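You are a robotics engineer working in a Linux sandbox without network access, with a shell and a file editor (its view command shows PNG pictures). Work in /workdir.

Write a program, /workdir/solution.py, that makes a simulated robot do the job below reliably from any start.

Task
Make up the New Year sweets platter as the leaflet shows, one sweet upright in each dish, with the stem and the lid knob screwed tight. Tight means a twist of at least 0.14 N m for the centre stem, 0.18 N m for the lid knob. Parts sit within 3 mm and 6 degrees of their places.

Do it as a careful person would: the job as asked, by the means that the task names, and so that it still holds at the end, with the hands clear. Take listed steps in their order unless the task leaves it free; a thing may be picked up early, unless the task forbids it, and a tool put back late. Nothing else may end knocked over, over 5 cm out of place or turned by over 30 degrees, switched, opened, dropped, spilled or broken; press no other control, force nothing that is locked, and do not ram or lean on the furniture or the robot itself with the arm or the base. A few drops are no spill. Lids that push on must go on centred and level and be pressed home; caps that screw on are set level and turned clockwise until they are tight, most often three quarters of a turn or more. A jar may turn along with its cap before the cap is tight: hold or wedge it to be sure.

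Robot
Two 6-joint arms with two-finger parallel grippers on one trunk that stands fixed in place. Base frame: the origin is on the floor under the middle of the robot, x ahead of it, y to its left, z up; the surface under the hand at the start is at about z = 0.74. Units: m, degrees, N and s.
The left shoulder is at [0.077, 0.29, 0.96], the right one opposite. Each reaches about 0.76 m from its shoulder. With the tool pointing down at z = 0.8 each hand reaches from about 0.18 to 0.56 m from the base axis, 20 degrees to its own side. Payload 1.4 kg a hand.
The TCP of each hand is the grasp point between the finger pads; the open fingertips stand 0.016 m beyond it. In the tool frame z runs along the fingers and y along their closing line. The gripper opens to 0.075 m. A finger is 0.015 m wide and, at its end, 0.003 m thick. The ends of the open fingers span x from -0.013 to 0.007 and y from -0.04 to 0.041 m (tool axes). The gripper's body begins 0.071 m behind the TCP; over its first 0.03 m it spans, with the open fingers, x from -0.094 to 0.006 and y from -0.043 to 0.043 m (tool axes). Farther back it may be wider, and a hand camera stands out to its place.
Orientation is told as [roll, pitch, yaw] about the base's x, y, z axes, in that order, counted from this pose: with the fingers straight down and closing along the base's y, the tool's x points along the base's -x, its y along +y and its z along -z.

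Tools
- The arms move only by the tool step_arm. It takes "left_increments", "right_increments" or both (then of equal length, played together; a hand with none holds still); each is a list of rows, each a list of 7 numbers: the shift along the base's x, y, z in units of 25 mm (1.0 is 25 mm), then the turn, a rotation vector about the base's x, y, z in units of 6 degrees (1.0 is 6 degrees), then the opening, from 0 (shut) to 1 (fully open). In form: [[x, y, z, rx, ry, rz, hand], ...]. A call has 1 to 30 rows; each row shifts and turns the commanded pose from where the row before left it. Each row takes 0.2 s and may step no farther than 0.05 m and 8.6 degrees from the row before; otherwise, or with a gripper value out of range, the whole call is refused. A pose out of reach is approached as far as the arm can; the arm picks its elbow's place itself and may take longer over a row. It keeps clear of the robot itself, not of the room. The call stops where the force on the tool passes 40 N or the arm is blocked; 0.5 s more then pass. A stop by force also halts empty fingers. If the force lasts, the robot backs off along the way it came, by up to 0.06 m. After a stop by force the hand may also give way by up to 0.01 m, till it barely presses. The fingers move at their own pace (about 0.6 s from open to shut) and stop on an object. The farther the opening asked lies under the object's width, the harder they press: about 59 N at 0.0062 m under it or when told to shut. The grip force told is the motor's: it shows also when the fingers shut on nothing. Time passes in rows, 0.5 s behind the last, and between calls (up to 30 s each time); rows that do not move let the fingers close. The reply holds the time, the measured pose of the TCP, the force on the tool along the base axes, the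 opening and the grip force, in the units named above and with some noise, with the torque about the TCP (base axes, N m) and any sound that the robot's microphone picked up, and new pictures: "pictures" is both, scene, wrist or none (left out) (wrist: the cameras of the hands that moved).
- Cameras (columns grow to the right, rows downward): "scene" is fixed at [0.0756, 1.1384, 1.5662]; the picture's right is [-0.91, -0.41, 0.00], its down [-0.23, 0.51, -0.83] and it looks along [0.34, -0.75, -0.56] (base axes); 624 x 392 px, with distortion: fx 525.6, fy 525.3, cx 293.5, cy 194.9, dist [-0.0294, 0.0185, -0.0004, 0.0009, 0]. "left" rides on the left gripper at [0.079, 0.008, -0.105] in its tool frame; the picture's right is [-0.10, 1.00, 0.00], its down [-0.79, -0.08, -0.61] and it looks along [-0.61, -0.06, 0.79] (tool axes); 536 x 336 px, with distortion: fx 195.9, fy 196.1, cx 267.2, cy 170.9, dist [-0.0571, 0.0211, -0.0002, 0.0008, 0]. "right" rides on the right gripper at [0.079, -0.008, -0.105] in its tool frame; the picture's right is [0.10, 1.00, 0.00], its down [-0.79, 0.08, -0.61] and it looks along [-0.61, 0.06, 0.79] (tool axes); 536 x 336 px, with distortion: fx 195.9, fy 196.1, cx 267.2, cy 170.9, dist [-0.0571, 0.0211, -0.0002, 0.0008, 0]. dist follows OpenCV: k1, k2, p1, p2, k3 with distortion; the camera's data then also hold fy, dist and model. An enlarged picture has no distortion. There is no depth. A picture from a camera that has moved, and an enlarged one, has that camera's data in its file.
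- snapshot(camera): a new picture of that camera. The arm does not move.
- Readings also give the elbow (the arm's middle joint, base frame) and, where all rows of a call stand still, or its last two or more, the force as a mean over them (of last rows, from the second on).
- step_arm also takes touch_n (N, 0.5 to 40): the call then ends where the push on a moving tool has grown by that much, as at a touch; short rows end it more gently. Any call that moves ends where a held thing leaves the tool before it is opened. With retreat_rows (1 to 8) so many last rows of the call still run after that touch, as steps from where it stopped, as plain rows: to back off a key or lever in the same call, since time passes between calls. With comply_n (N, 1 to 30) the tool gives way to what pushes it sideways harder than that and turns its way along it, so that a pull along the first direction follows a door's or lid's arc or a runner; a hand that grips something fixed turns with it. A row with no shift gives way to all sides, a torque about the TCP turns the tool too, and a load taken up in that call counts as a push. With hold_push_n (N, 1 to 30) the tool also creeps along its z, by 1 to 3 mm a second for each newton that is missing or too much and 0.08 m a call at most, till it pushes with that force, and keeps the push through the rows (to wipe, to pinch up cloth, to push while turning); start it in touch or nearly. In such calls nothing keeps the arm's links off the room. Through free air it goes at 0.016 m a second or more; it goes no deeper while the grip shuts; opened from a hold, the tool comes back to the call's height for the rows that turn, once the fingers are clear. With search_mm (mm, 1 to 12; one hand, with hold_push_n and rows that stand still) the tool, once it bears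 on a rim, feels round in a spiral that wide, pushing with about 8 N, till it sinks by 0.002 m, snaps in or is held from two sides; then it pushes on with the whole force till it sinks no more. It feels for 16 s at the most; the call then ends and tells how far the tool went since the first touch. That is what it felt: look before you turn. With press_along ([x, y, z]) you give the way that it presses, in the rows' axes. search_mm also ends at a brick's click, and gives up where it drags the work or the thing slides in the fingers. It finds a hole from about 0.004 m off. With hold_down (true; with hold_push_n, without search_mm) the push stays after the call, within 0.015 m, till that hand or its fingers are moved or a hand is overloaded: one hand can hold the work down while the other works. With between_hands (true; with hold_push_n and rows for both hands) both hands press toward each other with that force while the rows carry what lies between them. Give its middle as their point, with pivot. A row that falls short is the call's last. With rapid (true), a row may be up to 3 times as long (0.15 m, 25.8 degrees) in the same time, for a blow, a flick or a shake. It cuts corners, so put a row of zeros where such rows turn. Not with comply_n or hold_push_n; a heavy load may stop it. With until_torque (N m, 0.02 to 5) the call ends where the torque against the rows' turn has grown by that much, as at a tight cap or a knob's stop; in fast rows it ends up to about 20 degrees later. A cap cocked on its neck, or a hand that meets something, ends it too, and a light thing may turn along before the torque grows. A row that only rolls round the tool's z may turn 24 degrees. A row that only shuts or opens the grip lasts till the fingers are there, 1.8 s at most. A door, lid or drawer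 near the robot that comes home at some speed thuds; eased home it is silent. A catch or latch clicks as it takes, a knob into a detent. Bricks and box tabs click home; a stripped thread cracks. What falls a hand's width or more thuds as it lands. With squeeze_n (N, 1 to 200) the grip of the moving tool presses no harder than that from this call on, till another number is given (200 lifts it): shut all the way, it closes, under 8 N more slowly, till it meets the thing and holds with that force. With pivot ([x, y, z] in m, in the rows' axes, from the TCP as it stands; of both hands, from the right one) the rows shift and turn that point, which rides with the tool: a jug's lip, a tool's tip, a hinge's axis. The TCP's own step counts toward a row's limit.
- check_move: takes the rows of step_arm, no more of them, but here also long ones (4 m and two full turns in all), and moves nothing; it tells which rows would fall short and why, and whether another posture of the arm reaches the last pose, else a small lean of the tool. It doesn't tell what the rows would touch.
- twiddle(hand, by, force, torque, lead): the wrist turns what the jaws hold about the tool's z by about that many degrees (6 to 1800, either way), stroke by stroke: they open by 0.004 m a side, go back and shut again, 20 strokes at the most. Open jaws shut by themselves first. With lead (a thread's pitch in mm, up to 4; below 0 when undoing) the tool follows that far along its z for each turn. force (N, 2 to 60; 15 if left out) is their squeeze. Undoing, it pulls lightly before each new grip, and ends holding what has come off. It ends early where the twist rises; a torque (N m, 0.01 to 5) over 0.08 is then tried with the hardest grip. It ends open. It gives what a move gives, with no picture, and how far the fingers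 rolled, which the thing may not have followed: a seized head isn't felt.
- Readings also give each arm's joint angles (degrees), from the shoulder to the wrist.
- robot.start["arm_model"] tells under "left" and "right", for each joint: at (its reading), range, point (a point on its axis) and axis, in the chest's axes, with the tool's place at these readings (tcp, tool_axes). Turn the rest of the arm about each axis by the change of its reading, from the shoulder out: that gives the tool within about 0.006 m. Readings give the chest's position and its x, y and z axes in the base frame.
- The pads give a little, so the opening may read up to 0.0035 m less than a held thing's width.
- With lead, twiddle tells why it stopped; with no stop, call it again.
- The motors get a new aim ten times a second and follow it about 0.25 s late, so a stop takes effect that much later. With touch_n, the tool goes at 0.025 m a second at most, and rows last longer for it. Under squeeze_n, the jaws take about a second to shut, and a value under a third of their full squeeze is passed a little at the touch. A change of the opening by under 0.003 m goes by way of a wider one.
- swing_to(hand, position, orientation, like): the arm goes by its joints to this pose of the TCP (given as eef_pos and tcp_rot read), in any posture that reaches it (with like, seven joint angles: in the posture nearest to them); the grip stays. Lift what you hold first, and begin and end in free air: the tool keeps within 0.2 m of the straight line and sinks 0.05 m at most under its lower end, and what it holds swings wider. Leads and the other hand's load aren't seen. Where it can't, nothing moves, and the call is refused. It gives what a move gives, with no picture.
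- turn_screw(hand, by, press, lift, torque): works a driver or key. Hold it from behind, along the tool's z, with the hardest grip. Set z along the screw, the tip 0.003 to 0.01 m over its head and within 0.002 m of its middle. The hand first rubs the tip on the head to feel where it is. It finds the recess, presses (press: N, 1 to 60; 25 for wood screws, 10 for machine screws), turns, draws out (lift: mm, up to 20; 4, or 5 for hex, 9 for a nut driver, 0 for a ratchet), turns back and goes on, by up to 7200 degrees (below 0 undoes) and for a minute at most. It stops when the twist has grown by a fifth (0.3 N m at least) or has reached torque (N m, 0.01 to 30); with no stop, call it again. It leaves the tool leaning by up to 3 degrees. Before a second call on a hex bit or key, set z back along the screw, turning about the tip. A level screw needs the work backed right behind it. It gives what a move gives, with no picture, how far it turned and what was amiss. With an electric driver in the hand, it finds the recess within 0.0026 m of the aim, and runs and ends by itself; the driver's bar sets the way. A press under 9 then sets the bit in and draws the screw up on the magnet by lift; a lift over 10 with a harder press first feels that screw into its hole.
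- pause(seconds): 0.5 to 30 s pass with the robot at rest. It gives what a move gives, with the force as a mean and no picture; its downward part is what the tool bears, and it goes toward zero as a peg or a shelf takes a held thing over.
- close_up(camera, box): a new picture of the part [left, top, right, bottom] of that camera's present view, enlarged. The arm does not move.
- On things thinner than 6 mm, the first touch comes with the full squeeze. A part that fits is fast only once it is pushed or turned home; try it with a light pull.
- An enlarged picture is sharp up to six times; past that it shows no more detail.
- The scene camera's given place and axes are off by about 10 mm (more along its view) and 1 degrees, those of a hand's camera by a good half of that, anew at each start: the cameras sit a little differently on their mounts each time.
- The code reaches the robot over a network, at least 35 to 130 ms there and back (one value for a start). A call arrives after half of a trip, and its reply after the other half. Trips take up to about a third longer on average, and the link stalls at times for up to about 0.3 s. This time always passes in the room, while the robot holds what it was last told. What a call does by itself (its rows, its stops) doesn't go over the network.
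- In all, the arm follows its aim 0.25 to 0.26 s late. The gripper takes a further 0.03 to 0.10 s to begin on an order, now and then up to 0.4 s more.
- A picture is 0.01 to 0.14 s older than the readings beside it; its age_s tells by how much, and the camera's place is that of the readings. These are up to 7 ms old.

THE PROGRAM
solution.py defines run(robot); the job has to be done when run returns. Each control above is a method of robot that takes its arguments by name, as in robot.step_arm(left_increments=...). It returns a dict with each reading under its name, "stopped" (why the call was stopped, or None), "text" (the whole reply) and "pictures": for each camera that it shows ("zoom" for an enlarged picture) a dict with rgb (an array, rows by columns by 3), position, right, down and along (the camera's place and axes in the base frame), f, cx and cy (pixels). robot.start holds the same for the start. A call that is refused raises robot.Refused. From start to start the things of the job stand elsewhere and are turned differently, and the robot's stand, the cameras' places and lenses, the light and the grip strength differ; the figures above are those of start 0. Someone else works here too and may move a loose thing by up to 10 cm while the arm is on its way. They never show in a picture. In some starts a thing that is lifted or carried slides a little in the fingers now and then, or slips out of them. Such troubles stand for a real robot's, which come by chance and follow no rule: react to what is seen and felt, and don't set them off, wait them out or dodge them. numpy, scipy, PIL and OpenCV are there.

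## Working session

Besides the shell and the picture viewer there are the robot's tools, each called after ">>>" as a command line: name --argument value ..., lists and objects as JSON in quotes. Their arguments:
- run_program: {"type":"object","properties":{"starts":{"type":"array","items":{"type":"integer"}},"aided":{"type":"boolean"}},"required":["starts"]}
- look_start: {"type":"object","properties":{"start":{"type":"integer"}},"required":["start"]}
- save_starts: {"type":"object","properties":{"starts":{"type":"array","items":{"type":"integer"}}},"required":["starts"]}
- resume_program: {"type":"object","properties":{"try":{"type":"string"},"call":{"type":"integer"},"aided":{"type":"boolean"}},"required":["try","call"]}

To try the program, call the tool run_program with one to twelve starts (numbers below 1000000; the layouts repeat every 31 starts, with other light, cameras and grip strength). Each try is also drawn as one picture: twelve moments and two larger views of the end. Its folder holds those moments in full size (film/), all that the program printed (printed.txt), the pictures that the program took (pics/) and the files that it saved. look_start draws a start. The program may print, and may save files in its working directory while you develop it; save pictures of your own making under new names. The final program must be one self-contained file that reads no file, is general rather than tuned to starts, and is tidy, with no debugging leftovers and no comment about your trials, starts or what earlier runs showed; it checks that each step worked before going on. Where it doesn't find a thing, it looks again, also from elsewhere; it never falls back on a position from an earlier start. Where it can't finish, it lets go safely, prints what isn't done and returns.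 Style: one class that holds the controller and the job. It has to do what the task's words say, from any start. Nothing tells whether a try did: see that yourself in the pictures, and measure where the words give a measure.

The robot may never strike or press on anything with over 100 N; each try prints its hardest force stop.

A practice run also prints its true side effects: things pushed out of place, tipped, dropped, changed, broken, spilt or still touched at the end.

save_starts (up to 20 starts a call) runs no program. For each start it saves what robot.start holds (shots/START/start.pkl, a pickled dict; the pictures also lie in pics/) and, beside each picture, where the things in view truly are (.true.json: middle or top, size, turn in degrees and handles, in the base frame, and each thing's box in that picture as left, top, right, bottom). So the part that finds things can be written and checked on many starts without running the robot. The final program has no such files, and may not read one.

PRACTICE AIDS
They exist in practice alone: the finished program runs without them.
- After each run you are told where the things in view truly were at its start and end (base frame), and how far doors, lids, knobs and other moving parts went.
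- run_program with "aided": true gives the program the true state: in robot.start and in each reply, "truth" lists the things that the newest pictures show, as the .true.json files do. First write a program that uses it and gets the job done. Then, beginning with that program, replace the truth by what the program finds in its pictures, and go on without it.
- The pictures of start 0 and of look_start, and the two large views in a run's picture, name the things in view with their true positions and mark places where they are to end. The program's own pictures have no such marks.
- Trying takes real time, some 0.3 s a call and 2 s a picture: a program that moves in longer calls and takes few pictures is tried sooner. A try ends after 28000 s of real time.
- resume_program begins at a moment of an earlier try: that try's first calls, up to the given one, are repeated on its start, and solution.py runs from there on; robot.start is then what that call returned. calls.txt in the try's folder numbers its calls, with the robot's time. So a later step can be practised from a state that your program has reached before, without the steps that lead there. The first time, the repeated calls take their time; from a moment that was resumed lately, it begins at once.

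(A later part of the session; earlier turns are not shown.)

```bash
cd /workdir; cat src/a_geometry.py src/b_shapes.py
```

```text
"""Makes up the New Year sweets platter, guided by the two hand cameras."""
from itertools import product
from types import SimpleNamespace

import cv2
import numpy as np

# ---------------------------------------------------------------- geometry

DEG = np.pi / 180
UP = np.array([0.0, 0.0, 1.0])
TABLE = 0.74


def rotation(vector):
    return cv2.Rodrigues(np.array(vector, float))[0]


def turn_of(R):
    return cv2.Rodrigues(np.array(R, float))[0].ravel()


def rx(angle):
    return rotation([angle, 0, 0])


def ry(angle):
    return rotation([0, angle, 0])


def rz(angle):
    return rotation([0, 0, angle])


def pose(position=(0, 0, 0), R=np.eye(3)):
    T = np.eye(4)
    T[:3, :3], T[:3, 3] = R, position
    return T


def inverse(T):
    return pose(-T[:3, :3].T @ T[:3, 3], T[:3, :3].T)


def apply(T, points):
    return np.asarray(points) @ T[:3, :3].T + T[:3, 3]


def moved(T, step):
    """T shifted by step[:3] and turned about its own origin by step[3:], in the outer axes."""
    return pose(T[:3, 3] + step[:3], rotation(step[3:]) @ T[:3, :3])


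def step_between(A, B):
    return np.r_[B[:3, 3] - A[:3, 3], turn_of(B[:3, :3] @ A[:3, :3].T)]


def raised(T, height):
    return pose(T[:3, 3] + height * UP, T[:3, :3])


def standing(xy, yaw=0.0):
    return pose([*xy, TABLE], rz(yaw))


def heading(T):
    return np.arctan2(T[1, 0] - T[0, 1], T[0, 0] + T[1, 1])


def lean_of(T):
    return np.arccos(np.clip(T[2, 2], -1, 1))


def apart(A, B):
    """The level distance between two poses."""
    return np.linalg.norm(A[:2, 3] - B[:2, 3])


def wrapped(angle, period=2 * np.pi):
    return (angle + period / 2) % period - period / 2


def unit(v):
    return v / np.linalg.norm(v, axis=-1, keepdims=True)


def skew(v):
    return np.array([[0, -v[2], v[1]], [v[2], 0, -v[0]], [-v[1], v[0], 0]])


# ---------------------------------------------------------------- the arms

SIDES = {"left": 1.0, "right": -1.0}
DOWN = np.diag([-1.0, 1.0, -1.0])
WRIST_TO_TCP = np.array([0.044, 0.0, 0.1663])
UPPER_ARM, FOREARM, WRIST_DROP = 0.264, np.array([0.245, 0.0, 0.06]), 0.074
JOINT_LOW = np.array([-148, -88, 24, -88, 2, -118]) * DEG
JOINT_HIGH = np.array([173, 118, 175, 88, 178, 118]) * DEG
LINK_MASSES = np.array([1.4, 1.0, 0.45, 0.4, 0.7])


def arm_base(side):
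    return np.array([0.06, 0.3 * SIDES[side], 0.96])


def chain(side, q):
    """The tool's pose, and a point on and the direction of each joint's axis."""
    s, base = SIDES[side], arm_base(side)
    swing = rz(-s * q[0])
    shoulder = base + 0.02 * swing[:, 0]
    elbow = shoulder + UPPER_ARM * (swing @ ry(q[1]))[:, 2]
    wrist = elbow + swing @ ry(q[1] + q[2] - np.pi / 2) @ FOREARM
    pitched = swing @ ry(q[1] + q[2] + q[3] - np.pi)
    hand = wrist - WRIST_DROP * pitched[:, 2]
    leant = pitched @ rx(s * (q[4] - np.pi / 2))
    R = leant @ rz(s * q[5]) @ DOWN
    points = np.array([base, shoulder, elbow, wrist, hand, hand])
    axes = np.array([-s * UP, swing[:, 1], swing[:, 1], swing[:, 1], s * pitched[:, 0], s * leant[:, 2]])
    return pose(hand + R @ WRIST_TO_TCP, R), points, axes


def forward(side, q):
    return chain(side, q)[0]


def jacobian(side, q, point):
    """How a body that rides on the tool shifts at this point, and turns, with each joint."""
    _, points, axes = chain(side, q)
    return np.vstack([np.cross(axes, point - points).T, axes.T])


def joints_at(side, T, straightest=0.0):
    """The joint angles for a tool pose; where it is too far, the elbow goes as straight as allowed."""
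    s, R = SIDES[side], T[:3, :3]
    hand = T[:3, 3] - R @ WRIST_TO_TCP - arm_base(side)
    swing = np.arctan2(hand[1], hand[0])
    M = rz(-swing) @ R @ DOWN
    pitch = np.arctan2(M[0, 2], M[2, 2])
    out = np.hypot(hand[0], hand[1]) - 0.02 + WRIST_DROP * np.sin(pitch)
    up = hand[2] + WRIST_DROP * np.cos(pitch)
    a, b, crook = UPPER_ARM, np.linalg.norm(FOREARM), np.arctan2(FOREARM[2], FOREARM[0])
    bend = max(straightest - crook, np.arccos(np.clip((out * out + up * up - a * a - b * b) / (2 * a * b), -1, 1)))
    shoulder = np.arctan2(out, up) - np.arctan2(b * np.sin(bend), a + b * np.cos(bend))
    elbow = bend + crook
    return np.array([-s * swing, shoulder, elbow, pitch + np.pi - shoulder - elbow,
                     np.pi / 2 - s * np.arcsin(np.clip(M[1, 2], -1, 1)), s * np.arctan2(M[1, 0], M[1, 1])])


def joint_room(q):
    return min((q - JOINT_LOW).min(), (JOINT_HIGH - q).min())


def gravity_torques(side, q):
    T, points, axes = chain(side, q)
    centres = np.vstack([(points[1:5] + points[2:]) / 2, points[5] + 0.06 * T[:3, 2]])
    weights = np.triu(np.ones((6, 5)), -1) * LINK_MASSES * 9.81
    levers = weights @ centres - weights.sum(1)[:, None] * points
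    return (axes * np.cross(levers, -UP)).sum(1)


def read_pose(reply, side):
    roll, pitch, yaw = np.array(reply[side + "_tcp_rot"]) * DEG
    return pose(reply[side + "_eef_pos"], rz(yaw) @ ry(pitch) @ rx(roll) @ DOWN)


def read_joints(reply, side):
    """The joint readings, with their rounding evened out by the tool's pose."""
    q = np.delete(reply[side + "_joint angles"], 2) * DEG
    T = forward(side, q)
    weight = 1 / np.repeat([1.5e-4, 7e-4], 3)
    A = np.vstack([jacobian(side, q, T[:3, 3]) * weight[:, None], np.eye(6) / 6e-4])
    b = np.r_[step_between(T, read_pose(reply, side)) * weight, np.zeros(6)]
    return q + np.linalg.lstsq(A, b, rcond=None)[0]


def tool_axes(yaw, tilt=0.0):
    """Fingers down and closing level, leant by tilt so that they point out along yaw."""
    return rz(yaw) @ ry(-tilt) @ DOWN


def sweep(side, A, B):
    """Tool poses from A to B that swing round the shoulder and keep a held thing level."""
    base, ends = arm_base(side)[:2], []
    for T in (A, B):
        x, y = T[:2, 3] - base
        swing, twist = np.arctan2(y, x), heading(T[:3, :3] @ DOWN)
        lean = turn_of(rz(-twist) @ T[:3, :3] @ DOWN)
        ends.append(np.r_[swing, np.hypot(x, y), T[2, 3], swing + wrapped(twist - swing), lean])
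    count = int(np.linalg.norm((ends[1] - ends[0]) / [0.07, 0.035, 0.035, 0.13, 0.13, 0.13, 0.13])) + 2
    return [pose([*(base + out * rz(swing)[:2, 0]), z], rz(twist) @ rotation(lean) @ DOWN)
            for swing, out, z, twist, *lean in np.linspace(*ends, count)]


# The readings come from the motors. The tool lies off them by the gears' give and play, which are
# the robot's own, and by errors that are measured anew each time: the joints' zeros (0:6), the
# camera's seat (6:12) and the arm's seat (12:17).
GIVE = np.array([0, 0.048, 0, 0.62, 1.68, 0]) * DEG
PLAY = np.array([0.18, 0.089, 0.034, 0.058, 0.086, 0.1]) * DEG
ERROR_MEANS = np.r_[np.zeros(16), -1.0 * DEG]
ERROR_SPREADS = np.r_[[3 * DEG] * 6, [0.008] * 3, [0.6 * DEG] * 3, [0.012] * 3, 0.3 * DEG, 0.45 * DEG]
ERROR_DRIFTS = np.r_[[0.04 * DEG] * 6, np.zeros(11)]


def arm_seat(side, errors):
    base = pose(arm_base(side))
    return moved(base, np.r_[errors[12:17], 0]) @ inverse(base)


def true_tool(side, bent, errors):
    """The tool's true pose for joint readings that give and play have been added to."""
    return arm_seat(side, errors) @ forward(side, bent + errors[:6])


def sensitivity(side, bent, errors, mount, point):
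    """How a thing that the camera sees at this point seems to shift and turn with each error."""
    tool = true_tool(side, bent, errors)

    def about(centre):
        return np.block([[np.eye(3), skew(centre - point)], [np.zeros((3, 3)), np.eye(3)]])

    return np.hstack([jacobian(side, bent + errors[:6], apply(inverse(arm_seat(side, errors)), point)),
                      about(apply(tool, mount[:3, 3] + errors[6:9])) @ np.kron(np.eye(2), tool[:3, :3]),
                      about(arm_base(side))[:, :5]])


def rough_readings(side, T, errors):
    return joints_at(side, inverse(arm_seat(side, errors)) @ T, JOINT_LOW[2] + errors[2] + 2 * DEG) - errors[:6]


def readings_for(side, T, errors):
    """The joint readings at which the tool truly has this pose, or comes near it."""
    q = rough_readings(side, T, errors)
    return np.clip(q - GIVE * gravity_torques(side, q), JOINT_LOW + 1.5 * DEG, JOINT_HIGH - 1.5 * DEG)


def friction_lag(side, q):
    """How far a joint's aim must lead it to make it move."""
    return np.array([0.36, 0.3 + 0.105 * abs(gravity_torques(side, q)[1]), 0.95, 0.8, 0.72, 0.68]) * DEG


# ---------------------------------------------------------------- the things and the hand
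# A thing's frame has its origin under its middle, with z up. A dish's x points to its curved wall,
# an ingot's x along its length and the platter's x through a bay that takes a cream dish.

PLATTER_RADIUS, RIM_BORE, RIM_TOP, RIB_TOP, FLOOR, HUB_TOP = 0.1189, 0.1108, 0.0157, 0.0142, 0.006, 0.0115
DISH_ARC, DISH_MIDDLE, DISH_FLAT, DISH_GAP, DISH_WALL, DISH_TOP = 0.1074, 0.0655, 0.0236, 0.0021, 0.0026, 0.024
LID_TOP, BOSS_TOP, STUD_LENGTH, THREAD_LENGTH = 0.038, 0.051, 0.0125, 0.004
DISHES, SWEETS, SMALL = ("cream", "green"), ("jelly", "ingot"), ("jelly", "ingot", "stem", "knob")

# folds: in how many turns it looks the same; patch: the tint, radius and height of its telling colour.
KINDS = {key: SimpleNamespace(name=name, count=count, radius=radius, height=height, folds=folds, patch=patch)
         for key, name, count, radius, height, folds, patch in [
    ("platter", "platter", 1, 0.119, 0.024, 6, ("red", 0.11, 0.01)),
    ("stem", "centre stem", 1, 0.013, 0.068, 24, ("gold", 0.014, 0.022)),
    ("cream", "cream dish", 3, 0.058, 0.024, 1, ("pale", 0.04, 0.015)),
    ("green", "green dish", 3, 0.058, 0.024, 1, ("green", 0.04, 0.015)),
    ("jelly", "jelly cup", 3, 0.022, 0.032, 24, ("gold", 0.018, 0.025)),
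    ("ingot", "chocolate ingot", 3, 0.024, 0.031, 2, ("gold", 0.018, 0.016)),
    ("lid", "lid", 1, 0.118, 0.051, 24, ("red", 0.014, 0.046)),
    ("knob", "lid knob", 1, 0.014, 0.026, 24, ("gold", 0.014, 0.013))]}

# Mixes of red, green and blue that rise into a thing, whatever lies behind it.
RED, GOLD, WHITE = (0.7, -0.7, 0), (0, 1, -1.3), (-0.3, 0.3, 1)
GREEN, ORANGE, GREY = (-1, 0.8, 0.2), (0.7, 0, -1), (-1, -0.5, 2)
LIGHT, DARK, LIT_RED, LIT_GREEN = (0.4, 0.7, 0.7), (-0.4, -0.7, -0.7), (1, -0.2, -0.2), (0.2, 1, 0.6)


def ring(radius, z, across=None, corners=48):
    a = np.linspace(0, 2 * np.pi, corners + 1)
    return np.c_[radius * np.cos(a), (across or radius) * np.sin(a), np.full(len(a), z)]


def dome(radius, z0, z1):
    return [ring(radius * np.cos(a), z0 + (z1 - z0) * np.sin(a)) for a in (0, 0.3, 0.6, 0.9, 1.2, 1.5)]


def petal(inset, z):
    """A dish's outline, anticlockwise."""
    radius, flat, gap = DISH_ARC - inset, DISH_FLAT + inset, DISH_GAP + inset
    half = (flat / 2 - gap) / np.cos(30 * DEG)
    a = np.linspace(-1, 1, 25) * (30 * DEG - np.arcsin(gap / radius))
    xy = np.vstack([[flat, -half], np.c_[radius * np.cos(a), radius * np.sin(a)], [flat, half], [flat, -half]])
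    return np.c_[xy - [DISH_MIDDLE, 0], np.full(len(xy), z)]


def trace(line, count):
    """Evenly spaced points along a line of corners, and its direction at each."""
    s = np.r_[0, np.cumsum(np.linalg.norm(np.diff(line, axis=0), axis=1))]
    at = (np.arange(count) + 0.5) / count * s[-1]
    ahead, here, behind = (np.transpose([np.interp(at + d * s[-1] / count, s, c) for c in line.T])
                           for d in (0.3, 0, -0.3))
    return here, unit(ahead - behind)


def crease(line, count, colour, sign=1, facing=(-2, 2)):
    """Edge rows along a level line: point, direction, the way the colour rises, the colour,
    and the range in which the line's right-hand side must face the eye for the edge to show."""
    points, along = trace(line, count)
    return np.c_[points, along, sign * np.cross(UP, along), np.tile(np.r_[colour, facing], (count, 1))]


def lump(lines, colour, count):
    """A convex body whose outline is an edge."""
    return np.vstack(lines), colour, count


# A finger's cuts: tool z, its two edges in x, its inner and outer face beyond half the opening.
FINGER = np.array([[0.016, 0.0052, -0.0069, 0.0003, 0.0029], [-0.007, 0.006, -0.0255, 0.0003, 0.0062],
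                   [-0.032, 0.006, -0.0524, 0.003, 0.02], [-0.06, 0.006, -0.08, 0.003, 0.03]])


def finger_lumps(width, pieces=3):
    cuts = [[[x, width / 2 + y, z] for x, y in product(sizes[:2], sizes[2:])] for z, *sizes in FINGER]
    return [np.vstack(cuts[k:k + 2]) * [1, side, 1] for k in range(pieces) for side in (1, -1)]


def hand_points(width):
    """Points all over the hand and its camera, in the tool's frame."""
    def block(*spans, pitch=0.011):
        axes = [np.linspace(low, high, int((high - low) / pitch) + 2) for low, high in spans]
        return np.stack(np.meshgrid(*axes), -1).reshape(-1, 3)

    cuts = [[np.interp(-z, -FINGER[:, 0], sizes) for sizes in FINGER.T] for z in np.arange(0.016, -0.06, -0.005)]
    finger = np.vstack([block((x1, x0), (y0, y1), (z, z), pitch=0.007) for z, x0, x1, y0, y1 in cuts])
    finger += [0, width / 2, 0]
    half = max(0.05, width / 2 + 0.033)
    return np.vstack([finger, finger * [1, -1, 1], block((-0.094, 0.006), (-half, half), (-0.07, -0.06)),
                      block((-0.075, -0.013), (-0.031, 0.031), (-0.2, -0.08), pitch=0.03),
                      block((0.0, 0.102), (-0.023, 0.023), (-0.133, -0.103), pitch=0.016)])


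def looks():
    """For each kind, its creases and its lumps."""
    rim, bore = petal(0, DISH_TOP), petal(DISH_WALL, DISH_TOP)
    edge, turned_to, turned_away = ring(PLATTER_RADIUS, RIM_TOP, corners=120), (0.15, 2), (-2, -0.1)
    ribs = [crease(np.array([[r0, y, RIB_TOP], [r1, y, RIB_TOP]]) @ rz(a).T, 12, LIGHT, 1, turned_to)
            for a in np.arange(30, 360, 60) * DEG for r0, r1, y in ((0.026, 0.1, -0.0004), (0.1, 0.026, 0.0004))]
    return dict(
        platter=([crease(edge, 110, RED, 1, (-2, 0.05)), crease(edge, 110, LIT_RED, 1, (0.2, 2)),
                  crease(ring(RIM_BORE, RIM_TOP, corners=120), 90, LIGHT, -1, (-2, -0.2)),
                  crease(ring(0.0201, HUB_TOP), 24, LIGHT, 1, turned_to), *ribs], []),
        cream=([crease(rim, 80, WHITE), crease(bore, 70, LIGHT, -1, turned_away)], []),
        green=([crease(rim, 80, GREEN, 1, (-2, 0.1)), crease(rim, 80, LIT_GREEN, 1, (0.1, 2)),
                crease(bore, 70, LIT_GREEN, -1, turned_away), crease(petal(0, 0), 40, GREEN, 1, turned_to)], []),
        jelly=([crease(ring(0.022, 0.032), 36, WHITE), crease(ring(0.0182, 0.032), 30, ORANGE)],
               [lump([ring(0.0146, 0), ring(0.0195, 0.03)], ORANGE, 40),
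                lump([ring(0.022, 0.032), ring(0.022, 0.031)], None, 0)]),
        ingot=([], [lump([ring(0.0168, 0, 0.0111), ring(0.021, 0.0167, 0.0139)], GOLD, 50),
                    lump([ring(0.024, 0.0202, 0.0165), ring(0.0213, 0.0222, 0.0149)], GOLD, 60),
                    lump(dome(0.0108, 0.0202, 0.031), GOLD, 30)]),
        knob=([], [lump([ring(0.0138, 0), ring(0.0138, 0.016), *dome(0.0126, 0.016, 0.026)], GOLD, 60)]),
        stem=([], [lump([ring(0.0124, 0), ring(0.0124, 0.038)], GOLD, 60),
                   lump([ring(0.003, 0.038), ring(0.003, 0.066), ring(0.0015, 0.068)], GREY, 24)]),
        lid=([crease(ring(0.0039, BOSS_TOP), 10, RED, -1)],
             [lump([ring(0.015, LID_TOP), ring(0.015, BOSS_TOP)], RED, 36)]),
        skirt=([], [lump([ring(r, z, corners=120) for r, z in ((0.1179, 0), (0.1179, 0.0337), (0.109, LID_TOP))],
                         GREY, 90)]),
        fingers=([], [lump([piece], DARK, 50) for piece in finger_lumps(0.075)]))


def reliefs():
    """For each kind, level lines with their width as seen from above; no width means filled."""
    dish = [(petal(0, 0.003), 0), (petal(DISH_WALL / 2, DISH_TOP), DISH_WALL)]
    ribs = [(np.array([[0, 0, RIB_TOP], [RIM_BORE, 0, RIB_TOP]]) @ rz(a).T, 0.003) for a in np.arange(30, 360, 60) * DEG]
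    return dict(platter=[(ring(PLATTER_RADIUS, FLOOR), 0), (ring(0.115, RIM_TOP), 0.008), (ring(0.003, 0.024), 0), *ribs],
                cream=dish, green=dish, jelly=[(ring(0.022, 0.032), 0)],
                ingot=[(ring(0.024, 0.022, 0.0165), 0), (ring(0.011, 0.031), 0)], knob=[(ring(0.014, 0.026), 0)],
                stem=[(ring(0.0124, 0.038), 0), (ring(0.003, 0.068), 0)],
                lid=[(ring(0.118, LID_TOP), 0), (ring(0.015, BOSS_TOP), 0)])


LOOKS, RELIEFS = looks(), reliefs()


def body_points(kind):
    """Points round a thing's top and foot."""
    top = np.vstack([trace(line, 40)[0] for line, _ in RELIEFS[kind]])
    return np.vstack([top, top * [1, 1, 0]])


def contours(eye, lumps):
    """Edge rows along the outline that a union of convex lumps shows to the eye."""
    ahead = unit(-eye)
    across = unit(np.cross(ahead, [0.01, 0.02, 1]))
    axes = np.c_[across, np.cross(ahead, across), ahead]

    def flat(points):
        p = (points - eye) @ axes
        return p[:, :2] / np.maximum(p[:, 2:], 1e-3)

    hulls = [p[cv2.convexHull(np.float32(1000 * flat(p)), returnPoints=False)[:, 0]] for p, _, _ in lumps]
    hulls = [np.vstack([h, h[:1]]) for h in hulls]
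    rows = []
    for hull, (body, colour, count) in zip(hulls, lumps):
        if colour is None:
            continue
        points, along = trace(hull, count)
        shown = np.ones(count, bool)
        for other in (flat(h) for h in hulls if h is not hull):
            sides, offsets = unit(np.diff(other, axis=0)), flat(points)[:, None] - other[:-1]
            shown &= (sides[:, 0] * offsets[..., 1] - sides[:, 1] * offsets[..., 0]).min(1) < -0.001
        rows.append(np.c_[points, along, unit(body.mean(0) - points), np.tile(colour, (count, 1))][shown])
    return rows


def edges(parts, eye):
    """The edges that a rigid group of (look, pose) shows to an eye, both in the group's frame."""
    rows = []
    for look, T in parts:
        (creases, lumps), own_eye = LOOKS[look], apply(inverse(T), eye)
        found = contours(own_eye, lumps) if lumps else []
        if creases:
            c = np.vstack(creases)
            facing = (np.cross(c[:, 3:6], UP) * unit(own_eye - c[:, :3])).sum(1)
            found.append(c[(facing > c[:, 12]) & (facing <= c[:, 13]), :12])
        e = np.vstack(found)
        rows.append(np.c_[apply(T, e[:, :3]), e[:, 3:6] @ T[:3, :3].T, e[:, 6:9] @ T[:3, :3].T, e[:, 9:]])
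    return np.vstack(rows)


def alone(kind):
    return [(look, np.eye(4)) for look in (("lid", "skirt") if kind == "lid" else (kind,))]
```

```bash
cd /workdir; cat src/c_vision.py src/d_plan.py
```

```text
# ---------------------------------------------------------------- measuring in pictures


def camera_pose(picture):
    U, _, V = np.linalg.svd(np.c_[picture["right"], picture["down"], picture["along"]])
    return pose(picture["position"], U @ V)


def project(view, points):
    p = (np.asarray(points) - view.T[:3, 3]) @ view.T[:3, :3]
    x, y = p[..., 0] / np.maximum(p[..., 2], 1e-3), p[..., 1] / np.maximum(p[..., 2], 1e-3)
    k1, k2, p1, p2, k3 = view.dist
    r2 = np.minimum(x * x + y * y, 4.0)
    gain = 1 + r2 * (k1 + r2 * (k2 + r2 * k3))
    bent = x * gain + 2 * p1 * x * y + p2 * (r2 + 2 * x * x), y * gain + p1 * (r2 + 2 * y * y) + 2 * p2 * x * y
    return np.stack(bent, -1) * view.focal + view.centre


def rays(view, pixels):
    K = np.array([[view.focal[0], 0, view.centre[0]], [0, view.focal[1], view.centre[1]], [0, 0, 1]])
    xy = cv2.undistortPoints(np.reshape(pixels, (-1, 1, 2)).astype(float), K, view.dist)[:, 0]
    return np.c_[xy, np.ones(len(xy))] @ view.T[:3, :3].T


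def on_level(view, pixels, z):
    """Where the rays through these pixels meet the level z."""
    r = rays(view, pixels)
    return view.T[:3, 3] + r * ((z - view.T[2, 3]) / np.minimum(r[:, 2], -1e-3))[:, None]


def pixels_per_metre(view, T):
    return view.focal[0] / max(0.05, (T[:3, 3] - view.T[:3, 3]) @ view.T[:3, 2])


def sample(image, pixels):
    pixels = np.float32(pixels)
    return cv2.remap(image, pixels[..., 0], pixels[..., 1], cv2.INTER_LINEAR)


def paint(view, image, points, value, margin):
    """Fills the outline that these points have in the picture, widened by margin (pixels)."""
    hull = cv2.convexHull(np.int32(np.clip(project(view, points), -3000, 3000)))
    cv2.fillConvexPoly(image, hull, value)
    cv2.polylines(image, [hull], True, value, 2 * int(margin) + 1)


def beside_hand(view, tool, width):
    """1 where the picture shows something else than its own hand."""
    free = np.pad(np.ones(np.subtract(view.image.shape[:2], 4), np.float32), 2)
    half = max(0.05, width / 2 + 0.035)
    for piece in finger_lumps(width) + [np.array([*product((-0.094, 0.008), (-half, half), (-0.09, -0.058))])]:
        paint(view, free, apply(tool, piece), 0, 0.009 * view.focal[0])
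    return free


def edges_in(view, parts, T):
    """A thing's edge points, their pixels, the picture's direction in which the colour rises, the colour."""
    rows = edges(parts, apply(inverse(T), view.T[:3, 3]))
    points = apply(T, rows[:, :3])
    pixels = project(view, points)
    along, rise = (project(view, points + 1e-4 * rows[:, k:k + 3] @ T[:3, :3].T) - pixels for k in (3, 6))
    normals = unit(along[:, ::-1] * [1, -1] + 1e-12)
    return points, pixels, normals * np.sign((normals * rise).sum(1))[:, None], rows[:, 9:12]


def search(view, parts, guesses, reach, grain=0.0012):
    """The guess whose edges lie best on the picture's when slid by up to reach, and its score (0 to 1)."""
    density = pixels_per_metre(view, guesses[0])
    scale = min(1.0, 1 / (grain * density))
    span = int(reach * density * scale) + 1
    small = cv2.GaussianBlur(cv2.resize(view.image, None, fx=scale, fy=scale, interpolation=cv2.INTER_AREA), (0, 0), 0.8)
    gain = cv2.resize(view.free, small.shape[1::-1]) / (cv2.GaussianBlur(small.mean(2), (0, 0), 2) + 20)
    slopes, best = {}, (-1, guesses[0])
    for T in guesses:
        _, pixels, normals, colours = edges_in(view, parts, T)
        total = np.zeros((2 * span + 1,) * 2, np.float32)
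        for (u, v), (nx, ny), colour in zip(np.int32(np.round((pixels + 0.5) * scale - 0.5)) + span, np.float32(normals), map(tuple, colours)):
            if colour not in slopes:
                slopes[colour] = [np.pad(g * gain / 0.04, 2 * span) for g in np.gradient(small @ np.float32(colour))]
            if 0 <= v < small.shape[0] + 2 * span and 0 <= u < small.shape[1] + 2 * span:
                gy, gx = (g[v:v + 2 * span + 1, u:u + 2 * span + 1] for g in slopes[colour])
                total += np.clip(gx * nx + gy * ny - 0.5 * np.abs(gx * ny - gy * nx), 0, 1)
        v, u = np.unravel_index(total.argmax(), total.shape)
        if total[v, u] / len(pixels) > best[0]:
            middle = T[:3, 3] + 0.02 * UP
            shifted = on_level(view, project(view, middle) + np.array([u - span, v - span]) / scale, middle[2])[0]
            best = total[v, u] / len(pixels), pose(T[:3, 3] + shifted - middle, T[:3, :3])
    return best[1], best[0]


def fit(view, parts, T, spread, slack=0.002, cover=None):
    """Draws a thing's edges onto the picture's, from a pose that is at most about slack off.
    spread holds the six standard deviations by which the pose may leave T.
    cover tells for each pixel the height of the top of whatever else lies there."""
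    density, start, prior = pixels_per_metre(view, T), T, np.diag(1 / np.square(spread))
    finest = max(1.0, 0.0003 * density)
    for window in np.r_[np.geomspace(max(2.0, slack * density), finest, 5), finest]:
        points, pixels, normals, colours = edges_in(view, parts, T)
        pitch = max(0.5, window / 6)
        offsets = np.arange(-int(2.5 * window / pitch) - 2, int(2.5 * window / pitch) + 3) * pitch
        lines = pixels[:, None] + normals[:, None] * offsets[:, None]
        along = normals[:, None, ::-1] * [1, -1]
        profiles = sum(sample(view.image, lines + k * 2 * pitch * along) for k in (-1, 0, 1)) / 3
        rise = np.gradient(np.einsum("nsk,nk->ns", profiles, colours), pitch, axis=1) / (profiles.mean((1, 2)) + 20)[:, None]
        free = sample(view.free, lines) > 0.99
        shown = free[:, len(offsets) // 2] & (cover is None or sample(cover, pixels[None])[0] < points[:, 2] + 0.004)
        before, here, after = rise[:, :-2], rise[:, 1:-1], rise[:, 2:]
        peaks = np.maximum(here, 0) * (here >= before) * (here >= after) * free[:, 1:-1] * shown[:, None]
        places = offsets[1:-1] + pitch * np.clip((before - after) / np.minimum(2 * (before + after) - 4 * here, -1e-9), -0.5, 0.5)
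        J = np.stack([((project(view, apply(moved(T, 1e-5 * e) @ inverse(T), points)) - pixels) * normals).sum(1) / 1e-5
                      for e in np.eye(6)], 1)
        step, each = np.zeros(6), np.arange(len(points))
        for _ in range(4):
            pick = (peaks * np.exp(-0.5 * ((places - (J @ step)[:, None]) / window) ** 2)).argmax(1)
            found, strength = places[each, pick], peaks[each, pick]
            for _ in range(2):
                weights = np.minimum(1, strength / 0.04) ** 2 / (1 + ((found - J @ step) / (0.4 * window)) ** 2) / (0.5 * window) ** 2
                information = J.T @ (J * weights[:, None])
                step = np.linalg.solve(information + prior, J.T @ (weights * found) - prior @ step_between(start, T))
        T = moved(T, step)
    agree = (np.abs(found - J @ step) < 1.2 * finest) & (strength > 0.02)
    return SimpleNamespace(T=T, information=information, shown=shown.mean(), match=agree.sum() / max(12, shown.sum()),
                           pixels=pixels[shown], found=(pixels + normals * found[:, None])[shown], agree=agree[shown], normals=normals[shown], weights=weights[shown])


def tints(view):
    """Masks of the picture's colours, judged against the table's wood."""
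    levels = np.log(cv2.GaussianBlur(view.image, (0, 0), 0.8) + 8)
    red, yellow = levels[..., 0] - levels[..., 1], levels[..., 1] - levels[..., 2]
    wood = (np.abs(red - 0.1) < 0.17) & (np.abs(yellow - 0.28) < 0.17) & (levels[..., 1] > 4.3)
    if wood.any():
        red, yellow = red - np.median(red[wood]), yellow - np.median(yellow[wood])
    return dict(red=(red > 0.45) & (yellow < 0), green=red < -0.35, pale=(yellow < -0.055) & (np.abs(red + 0.1) < 0.1),
                gold=(yellow > 0.25) | ((yellow > 0.1) & (red > 0.12)))


def patches(view, kind, level=TABLE):
    """The places where the picture has a patch of this kind's colour and size, the clearest first."""
    (tint, radius, height), pitch = KINDS[kind].patch, 0.004
    x, y = np.mgrid[0.1:0.9:pitch, -0.8:0.85:pitch]
    points = np.stack([x, y, np.full(x.shape, level + height)], -1)
    pixels = project(view, points)
    seen = sample(view.free, pixels) * (np.linalg.norm(points - view.T[:3, 3], axis=-1) < 0.6)
    tinted = sample(np.float32(tints(view)[tint]), pixels) * seen
    inner, outer = (cv2.GaussianBlur(tinted, (0, 0), k * radius / pitch)
                    / np.maximum(cv2.GaussianBlur(seen, (0, 0), k * radius / pitch), 0.5) for k in (0.5, 1.2))
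    excess = inner - outer
    peaks = (excess > 0.12) & (excess >= cv2.dilate(excess, np.ones((int(radius / pitch) * 2 + 1,) * 2)))
    return points[peaks][np.argsort(-excess[peaks])][:12] - height * UP


def turns_to_try(kind):
    folds = KINDS[kind].folds
    return [0.0] if folds == 24 else (np.arange(24 // folds) - 12 // folds) * 15 * DEG


def candidates(view, kind, level=TABLE):
    """Fits of this kind to the picture's patches."""
    found = []
    for place in patches(view, kind, level):
        guesses = [pose(place, rz(a)) for a in turns_to_try(kind)]
        T, score = search(view, alone(kind), guesses, 0.3 * KINDS[kind].patch[1] + 0.005, 0.0017)
        if score > 0.15:
            found.append(fit(view, alone(kind), T, [0.005, 0.005, 0.002, 0.01, 0.01, yaw_spread(kind)], 0.003))
    return found


def yaw_spread(kind):
    return 1e-4 if KINDS[kind].folds == 24 else 0.15


def sighting(view, thing, fitted):
    """A fit in the camera's frame, with a weight that allows for blur and for errors of shape."""
    ray, small = fitted.T[:3, 3] - view.T[:3, 3], thing.kind in SMALL
    noise = np.linalg.inv(fitted.information + np.diag([1, 1, 1] + [1e4 if small else 1] * 2 + [1]))
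    noise += np.diag(np.square([0.0004] * 3 + [1.0 if small else 0.006] * 2 + [0.006]))
    blur = 0.2 / (KINDS[thing.kind].radius * pixels_per_metre(view, fitted.T))
    noise[:3, :3] += np.outer(ray, ray) * (0.002 + blur + 0.03 * small + 0.01 * (thing.kind == "lid")) ** 2
    axes = np.kron(np.eye(2), view.T[:3, :3])
    return SimpleNamespace(view=view, thing=thing, T=inverse(view.T) @ fitted.T, weight=axes.T @ np.linalg.inv(noise) @ axes)


# ---------------------------------------------------------------- room, grasps and seats

CELL, MAP_CORNER, MAP_SIZE = 0.002, np.array([0.0, -0.9]), np.array([500, 900])


def cells(points):
    return np.int32(np.clip(np.round((points[..., :2] - MAP_CORNER) / CELL), 0, MAP_SIZE - 1))


def height_map(things, margin):
    """The height of what stands on each cell of the table, with everything widened by margin."""
    lines = []
    for thing in things:
        if lean_of(thing.T) < 20 * DEG:
            lines += [(apply(thing.T, line), width) for line, width in RELIEFS[thing.kind]]
        else:
            points = apply(thing.T, body_points(thing.kind))
            hull = points[cv2.convexHull(cells(points), returnPoints=False)[:, 0]]
            lines.append((np.c_[hull[:, :2], np.full(len(hull), points[:, 2].max())], 0))
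    ground = np.full(MAP_SIZE, TABLE, np.float32)
    for line, width in sorted(lines, key=lambda item: item[0][:, 2].max()):
        corners, top = [cells(line)[:, ::-1].copy()], float(line[:, 2].max())
        if not width:
            cv2.fillPoly(ground, corners, top)
        cv2.polylines(ground, corners, True, top, max(1, round((width + 2 * margin) / CELL)))
    return ground


def leaflet_room(platter):
    """Heights that keep the hands off the leaflet, which leans back behind the platter."""
    x, y = np.indices(MAP_SIZE) * CELL + (MAP_CORNER - platter[:2, 3])[:, None, None]
    return np.float32(TABLE + np.clip((x - 0.145) * 1.7, 0, 0.3) * (np.abs(y) < 0.225))


def clearance(ground, points):
    return (points[..., 2] - ground[tuple(np.moveaxis(cells(points), -1, 0))]).min()


def distance_to_track(points, a, b):
    along = np.clip((points[..., :2] - a) @ (b - a) / max((b - a) @ (b - a), 1e-9), 0, 1)
    return np.linalg.norm(points[..., :2] - a - along[..., None] * (b - a), axis=-1)


def pinches(places, tip_height, width, gaps, squeeze, tilts=(-10, 0, 10, 20, 30, 38, 45, 50)):
    """Grasps in a thing's frame at places (x, y, heading, drawback). The fingers close level, across the
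    heading, end tip_height over the thing's foot, and stand open by gaps to take it and to let it go."""
    hands = [hand_points(width + gap) for gap in gaps]
    return [SimpleNamespace(
        tool=pose([x, y, tip_height + 0.008 * (np.cos(tilt) + max(np.sin(tilt), -np.sin(tilt) / 2))],
                  tool_axes(yaw, tilt)) @ pose([0.003, 0, -0.008]),
        width=width, openings=width + np.array(gaps), hands=hands, squeeze=squeeze,
        drawback=drawback + abs(tilt - 15 * DEG))
        for (x, y, yaw, drawback), tilt in product(places, np.array(tilts) * DEG)]


def grasps():
    arc = [(*(rz(a) @ [DISH_ARC - DISH_WALL / 2, 0, 0] - [DISH_MIDDLE, 0, 0])[:2], a + turn, 2 * abs(a))
           for a in np.array([0, -13, 13]) * DEG for turn in (np.pi / 2, -np.pi / 2)]
    sides = [(*(rz(s * 30 * DEG) @ [0.072, -s * (DISH_GAP + DISH_WALL / 2), 0] - [DISH_MIDDLE, 0, 0])[:2],
              s * 30 * DEG + turn, 0.3) for s in (1, -1) for turn in (0, np.pi)]
    rim = [(*rz(a)[:2, 0] * 0.1149, a + turn, 0) for a in (-10 * DEG, 10 * DEG) for turn in (np.pi / 2, -np.pi / 2)]
    dish, middle = pinches(arc + sides, 0.0125, 0.0036, (0.024, 0.01), 30), [(0, 0, 0, 0)]
    return dict(platter=pinches(rim, 0.008, 0.0098, (0.022, 0.016), 30, (0, 10, 20, 30)), cream=dish, green=dish,
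                jelly=pinches(middle, 0.021, 0.043, (0.024, 0.01), 10),
                ingot=pinches(middle, 0.011, 0.032, (0.024, 0.009), 10)
                + pinches([(0, 0, np.pi / 2, 0.8)], 0.012, 0.047, (0.022, 0.007), 10),
                stem=pinches(middle, 0.017, 0.0235, (0.026, 0.018), 25),
                knob=pinches(middle, 0.004, 0.027, (0.024, 0.016), 25),
                lid=pinches(middle, LID_TOP + 0.0025, 0.0285, (0.024, 0.016), 40))


GRASPS = grasps()


def seats():
    """The leaflet's places in the platter's frame. A thing is guided from entry above its seat
    and comes to rest at rest above it."""
    def seat(kind, T, entry=0.0, rest=0.0):
        return SimpleNamespace(kind=kind, T=T, entry=entry, rest=rest, thing=None)

    found = [seat("stem", pose(HUB_TOP * UP), STUD_LENGTH, THREAD_LENGTH),
             seat("lid", pose(RIM_TOP * UP), BOSS_TOP - LID_TOP + STUD_LENGTH),
             seat("knob", pose((RIM_TOP + BOSS_TOP) * UP), STUD_LENGTH, THREAD_LENGTH)]
    for k in range(6):
        bay = pose(FLOOR * UP, rz(k * 60 * DEG)) @ pose([DISH_MIDDLE, 0, 0])
        found += [seat(DISHES[k % 2], bay, RIB_TOP - FLOOR),
                  seat(SWEETS[k % 2], bay @ pose([0.002, 0, 0.002], rz(np.pi / 2)))]
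    return found
```

```bash
cd /workdir; sed -n 1,260p src/e_job.py
```

```text
# ---------------------------------------------------------------- the job

ORDER = ("stem", "cream", "green", "jelly", "ingot", "lid", "knob")
TWISTS = dict(stem=0.22, knob=0.27)
HOVER = 0.05
PLATTER_HANDY = np.array([0.41, 0.03])
STIFFNESS = np.array([80, 80, 80, 10, 10, 10])
# For the left hand: x, y, height over the table, yaw, tilt. The right hand mirrors them.
PARKING = (0.25, 0.335, 0.22, 10, 10)
LOOKOUTS = [(0.30, 0.14, 0.23, -10, 10), (0.42, 0.08, 0.16, -75, 10), (0.44, 0.12, 0.16, 20, 25),
            (0.45, 0.22, 0.18, -30, 40), (0.48, 0.33, 0.20, 15, 35), (0.34, 0.34, 0.20, 55, 15),
            (0.46, 0.30, 0.15, -70, 0), (0.30, 0.30, 0.16, -15, -5)]
LEAST_MATCH = dict(platter=0.4, cream=0.5, green=0.5, jelly=0.5, ingot=0.35, stem=0.35, lid=0.35, knob=0.35)


class Job:
    """Raises RuntimeError for a mishap that another try may mend, LookupError where none can."""

    def __init__(self, robot):
        self.robot, self.arms, self.seats = robot, {}, seats()
        for side in SIDES:
            T = read_pose(robot.start, side)
            self.arms[side] = SimpleNamespace(
                side=side, aim=T, q=read_joints(robot.start, side), play=np.zeros(6), boost=np.full((6, 2), 1.4),
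                opening=0.075, width=0.075, thing=None, held=None, grasp=None, parked=False,
                errors=ERROR_MEANS.copy(), expected=ERROR_MEANS.copy(), doubt=np.diag(ERROR_SPREADS ** 2),
                mount=inverse(T) @ camera_pose(robot.start["pictures"][side]))
        self.things = [SimpleNamespace(number=number, kind=kind, T=None, lost=True, seated=None, done=False, tries=0)
                       for number, kind in enumerate(k for k in KINDS for _ in range(KINDS[k].count))]
        self.platter, self.table, self.room = self.things[0], None, np.full(MAP_SIZE, TABLE, np.float32)
        self.note(robot.start)

    # ------------------------------------------------------------ moving an arm

    def note(self, reply):
        for side, arm in self.arms.items():
            q = read_joints(reply, side)
            arm.play = np.clip(arm.play - (q - arm.q), -PLAY, PLAY)
            arm.q, arm.width = q, reply[side + "_grip_width"]

    def bent(self, arm, q):
        return q + arm.play + GIVE * gravity_torques(arm.side, q)

    def tool(self, arm):
        return true_tool(arm.side, self.bent(arm, arm.q), arm.errors)

    def send(self, arm, aims, may_stop=False, **options):
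        """Gives the arm these joint aims in turn. Tells why it stopped, if it may and did."""
        rows, poses = [], [arm.aim]
        for q in aims:
            step = step_between(poses[-1], forward(arm.side, q))
            parts = int(max(np.linalg.norm(step[:3]) / 0.049, np.linalg.norm(step[3:]) / (8.5 * DEG))) + 1
            for _ in range(parts):
                poses.append(moved(poses[-1], step / parts))
                rows.append([*(step / parts / np.repeat([0.025, 6 * DEG], 3)).tolist(), float(arm.opening / 0.075)])
        for k in range(0, len(rows), 30):
            reply = self.robot.step_arm(**{arm.side + "_increments": rows[k:k + 30]}, **options)
            self.note(reply)
            arm.aim = read_pose(reply, arm.side) if reply["stopped"] else poses[min(k + 30, len(rows))]
            if reply["stopped"] and not may_stop:
                raise RuntimeError(reply["stopped"])
            if reply["stopped"]:
                return reply["stopped"]

    def leading(self, arm, path):
        """Aims that lead the joints along a path by as much as their friction holds them back."""
        return [q + friction_lag(arm.side, q) * np.clip((q - before) * len(path) / (0.25 * DEG), -1, 1)
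                for before, q in zip([arm.q] + path, path)]

    def follow(self, arm, path, free=True):
        """Takes the joints along a path. What a move through free air misses is made up for in later ones."""
        aims = self.leading(arm, path)
        self.send(arm, aims + [aims[-1]] * 2 + [path[-1]])
        miss = step_between(arm.aim, forward(arm.side, arm.q))
        if free and np.linalg.norm(miss[:3]) < 0.012:
            arm.aim = moved(arm.aim, 0.35 * miss)

    def glide(self, arm, T, pace=0.012, free=True):
        start = self.tool(arm)
        step = step_between(start, T)
        count = int(max(np.linalg.norm(step[:3]) / pace, np.linalg.norm(step[3:]) / (6 * DEG))) + 1
        self.follow(arm, [readings_for(arm.side, moved(start, step * (k + 1) / count), arm.errors)
                          for k in range(count)], free)

    def travel(self, arm, T):
        """Goes to T, as low as the hand and its load can pass over everything, with the other arm out of the way."""
        for other in self.arms.values():
            if other is not arm and not other.parked:
                self.park(other)
        self.cross(arm, T)
        arm.parked = False

    def cross(self, arm, T):
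        points = hand_points(max(arm.opening, arm.width))
        if arm.thing:
            points = np.vstack([points, apply(arm.held, body_points(arm.thing.kind))])
        start, ground = self.tool(arm), self.ground(0.02)
        way = sweep(arm.side, start, T)
        level = max(P[2, 3] + 0.02 - clearance(ground, apply(P, points)) for P in way)
        way = [raised(P, max(0, level - P[2, 3])) for P in way]
        up, down = (np.arange(0.015, P[2, 3] - Q[2, 3], 0.02) for P, Q in ((way[0], start), (way[-1], T)))
        way = [raised(start, h) for h in up] + way + [raised(T, h) for h in down[::-1]] + [T]
        self.follow(arm, [readings_for(arm.side, P, arm.errors) for P in way])

    def posture(self, arm, x, y, height, yaw, tilt):
        s = SIDES[arm.side]
        return pose([x, s * y, TABLE + height], tool_axes(s * yaw * DEG, tilt * DEG))

    def park(self, arm):
        self.cross(arm, self.posture(arm, *PARKING))
        arm.parked = True

    def grip(self, arm, opening, squeeze=None):
        self.send(arm, [arm.q])
        arm.opening = opening
        row = [0.0] * 6 + [float(opening / 0.075)]
        self.note(self.robot.step_arm(**{arm.side + "_increments": [row, row]}, **({"squeeze_n": squeeze} if squeeze else {})))

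    def joint_rates(self, arm, point):
        return jacobian(arm.side, arm.q + arm.errors[:6], point - arm.errors[12:15])

    def trim(self, arm, point, goal, within, landing=False):
        """Brings a point of the tool over goal by small kicks of the wrist, which stick least.
        For a landing it allows for the arc on which the shoulder will then lower the point."""
        for _ in range(10):
            here = apply(self.tool(arm), point)
            J = self.joint_rates(arm, here)
            miss = (goal - here)[:2] - landing * J[:2, 1] / J[2, 1] * (goal - here)[2]
            if np.linalg.norm(miss) < within:
                return
            change, before = np.r_[0, 0, 0, np.linalg.solve(J[:2, 3:5], miss), 0], arm.q
            change *= np.abs(change) * np.linalg.norm(J[:2], axis=0) > within / 2
            change, way = np.clip(change, -1.5 * DEG, 1.5 * DEG), (np.arange(6), np.int32(change > 0))
            kick = np.sign(change) * arm.boost[way] * friction_lag(arm.side, arm.q) + 2.5 * change
            self.send(arm, [arm.q + kick, arm.q + change])
            share = (arm.q - before) * change / np.maximum(change ** 2, 1e-12)
            arm.boost[way] = np.clip(arm.boost[way] + (change != 0) * np.clip(0.3 * (0.9 - share), -0.3, 0.25), 0.8, 2.6)

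    def sink(self, arm, point, z):
        """Lowers a point of the tool to z, or onto what lies between, by the shoulder alone."""
        here, shoulder = apply(self.tool(arm), point), np.eye(6)[1]
        turn, lag = (z - here[2]) / self.joint_rates(arm, here)[2, 1], friction_lag(arm.side, arm.q)
        self.send(arm, [arm.q + shoulder * (lag + turn * share) for share in (0.2, 0.4, 0.6, 0.8, 1, 1)])

    def wrist_path(self, arm, poses):
        """Joint angles that turn the tool through these poses while the shoulder and the elbow stand still."""
        q, path, joints = arm.q.copy(), [], [0, 3, 4, 5]
        weight = 1 / np.array([0.0003, 0.0003, 0.003, 1.5 * DEG, 1.5 * DEG, DEG])
        for T in poses:
            for _ in range(3):
                now = true_tool(arm.side, q + GIVE * gravity_torques(arm.side, q), arm.errors)
                J = jacobian(arm.side, q + arm.errors[:6], now[:3, 3] - arm.errors[12:15])[:, joints]
                q[joints] += np.linalg.lstsq(J * weight[:, None], step_between(now, T) * weight, rcond=None)[0]
            path.append(q.copy())
        return path

    # ------------------------------------------------------------ seeing

    def resting(self, but=None):
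        held = [arm.thing for arm in self.arms.values()]
        return [t for t in self.things if not t.lost and not any(t is h for h in held + [but])]

    def ground(self, margin, but=None):
        return np.maximum(self.room, height_map(self.resting(but), margin))

    def set_camera(self, view):
        view.tool = true_tool(view.arm.side, view.bent, view.arm.errors)
        view.T = view.tool @ moved(view.arm.mount, view.arm.errors[6:12])

    def view_of(self, arm, picture):
        view = SimpleNamespace(
            arm=arm, image=cv2.GaussianBlur(np.float32(picture["rgb"]), (0, 0), 0.6),
            bent=self.bent(arm, joints_at(arm.side, camera_pose(picture) @ inverse(arm.mount))),
            focal=np.array([picture["f"], picture.get("fy", picture["f"])]), centre=np.array([picture["cx"], picture["cy"]]),
            dist=np.array(picture.get("dist", np.zeros(5)), float))
        self.set_camera(view)
        view.free = beside_hand(view, view.tool, arm.width)
        return view

    def look(self, arm, around=None):
        """A picture from the arm's camera: the whole of it, or enlarged round these points."""
        if around is None:
            return self.view_of(arm, self.robot.snapshot(camera=arm.side)["pictures"][arm.side])
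        whole = self.view_of(arm, self.robot.start["pictures"][arm.side])
        whole.T = self.tool(arm) @ moved(arm.mount, arm.errors[6:12])
        pixels, size = project(whole, around), np.array(whole.image.shape[1::-1])
        box = np.r_[np.clip(pixels.min(0) - 12, 0, size - 60), np.clip(pixels.max(0) + 12, 60, size)]
        return self.view_of(arm, self.robot.close_up(camera=arm.side, box=box.astype(int).tolist())["pictures"]["zoom"])

    def parts(self, thing):
        dishes = [(t.kind, t.seated) for t in self.things if t.kind in DISHES and t.done]
        return alone(thing.kind) + (dishes if thing is self.platter else [])

    def cover(self, view, but):
        """For each pixel, the height of the top of the other things that lie there."""
        bodies = [apply(t.T, body_points(t.kind)) for t in self.resting(but) if t.kind not in ("platter", "lid")]
        if view.arm.thing and view.arm.thing is not but and view.arm.thing.kind != "lid":
            bodies.append(apply(view.tool @ view.arm.held, body_points(view.arm.thing.kind)))
        cover = np.zeros(view.image.shape[:2], np.float32)
        for points in sorted(bodies, key=lambda p: p[:, 2].max()):
            if ((points - view.T[:3, 3]) @ view.T[:3, 2]).min() > 0.03:
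                paint(view, cover, points, float(points[:, 2].max()), 1)
        return cover

    def measure(self, view, thing, T, spread, reach, turns=(0,)):
        """The fit of a thing within about reach of T, or None if the picture doesn't show it there."""
        parts = self.parts(thing)
        if sample(view.free, project(view, apply(T, body_points(thing.kind)))[None]).mean() < 0.25:
            return None
        cover = self.cover(view, thing)
        best = fit(view, parts, T, spread, 0.003, cover)
        if best.match < 0.8:
            slid, _ = search(view, parts, [moved(T, np.r_[0, 0, 0, 0, 0, a]) for a in turns], reach)
            best = max(best, fit(view, parts, slid, spread, 0.002, cover), key=lambda f: f.match)
        return best if best.match > LEAST_MATCH[thing.kind] and best.shown > 0.25 else None

    def sightings(self, view, reach, farthest):
        """Sightings of the things that stand on the table itself."""
        self.set_camera(view)
        found = []
        for thing in self.resting():
            if thing.T[2, 3] == TABLE and np.linalg.norm(thing.T[:3, 3] - view.T[:3, 3]) < farthest:
                lean = 0.001 if thing.kind in SMALL else 0.02
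                turns = np.array([0, -10, 10]) * DEG if KINDS[thing.kind].folds < 24 else (0,)
                fitted = self.measure(view, thing, thing.T, [0.006] * 3 + [lean, lean, yaw_spread(thing.kind)], reach, turns)
                found += [sighting(view, thing, fitted)] if fitted else []
        return found

    def adjust(self, sightings, keep):
        """Solves for the arms' errors and the places of the things on the table that suit these sightings best."""
        slots = {side: np.arange(17) + 17 * k for k, side in enumerate(self.arms)}
        things = {s.thing.number: s.thing for s in sightings}
        slots.update({number: np.arange(3) + 34 + 3 * k for k, number in enumerate(things)})
        for tolerance in (1e4, 300, 30, 12, 12):
            H, b = np.eye(34 + 3 * len(things)) * 10, np.zeros(34 + 3 * len(things))
            for side, arm in self.arms.items():
                H[np.ix_(slots[side], slots[side])] = np.linalg.inv(arm.doubt)
                b[slots[side]] = np.linalg.solve(arm.doubt, arm.expected - arm.errors)
            for s in sightings:
                self.set_camera(s.view)
                arm, seen, axes = s.view.arm, s.view.T @ s.T, np.kron(np.eye(2), s.view.T[:3, :3])
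                miss, weight = step_between(seen, s.thing.T), axes @ s.weight @ axes.T
                weight /= 1 + miss @ weight @ miss / tolerance
                J = np.hstack([sensitivity(arm.side, s.view.bent, arm.errors, arm.mount, seen[:3, 3]), -np.eye(6)[:, [0, 1, 5]]])
                at = np.r_[slots[arm.side], slots[s.thing.number]]
                H[np.ix_(at, at)] += J.T @ weight @ J
                b[at] += J.T @ weight @ miss
            step = np.linalg.solve(H, b)
            for side, arm in self.arms.items():
                arm.errors = arm.errors + step[slots[side]]
            for number, thing in things.items():
                x, y, yaw = step[slots[number]]
                thing.T = standing(thing.T[:2, 3] + [x, y], heading(thing.T) + yaw * (KINDS[thing.kind].folds < 24))
        for side, arm in self.arms.items() if keep else ():
            arm.expected, arm.doubt = arm.errors, np.linalg.inv(H)[np.ix_(slots[side], slots[side])]
        for thing in self.things:
            thing.T = thing.T if thing.seated is None else self.platter.T @ thing.seated

    def refresh(self, view, reach=0.012):
        """Updates what this picture shows of the things on the table and of the arm's errors. Tells what was seen."""
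```

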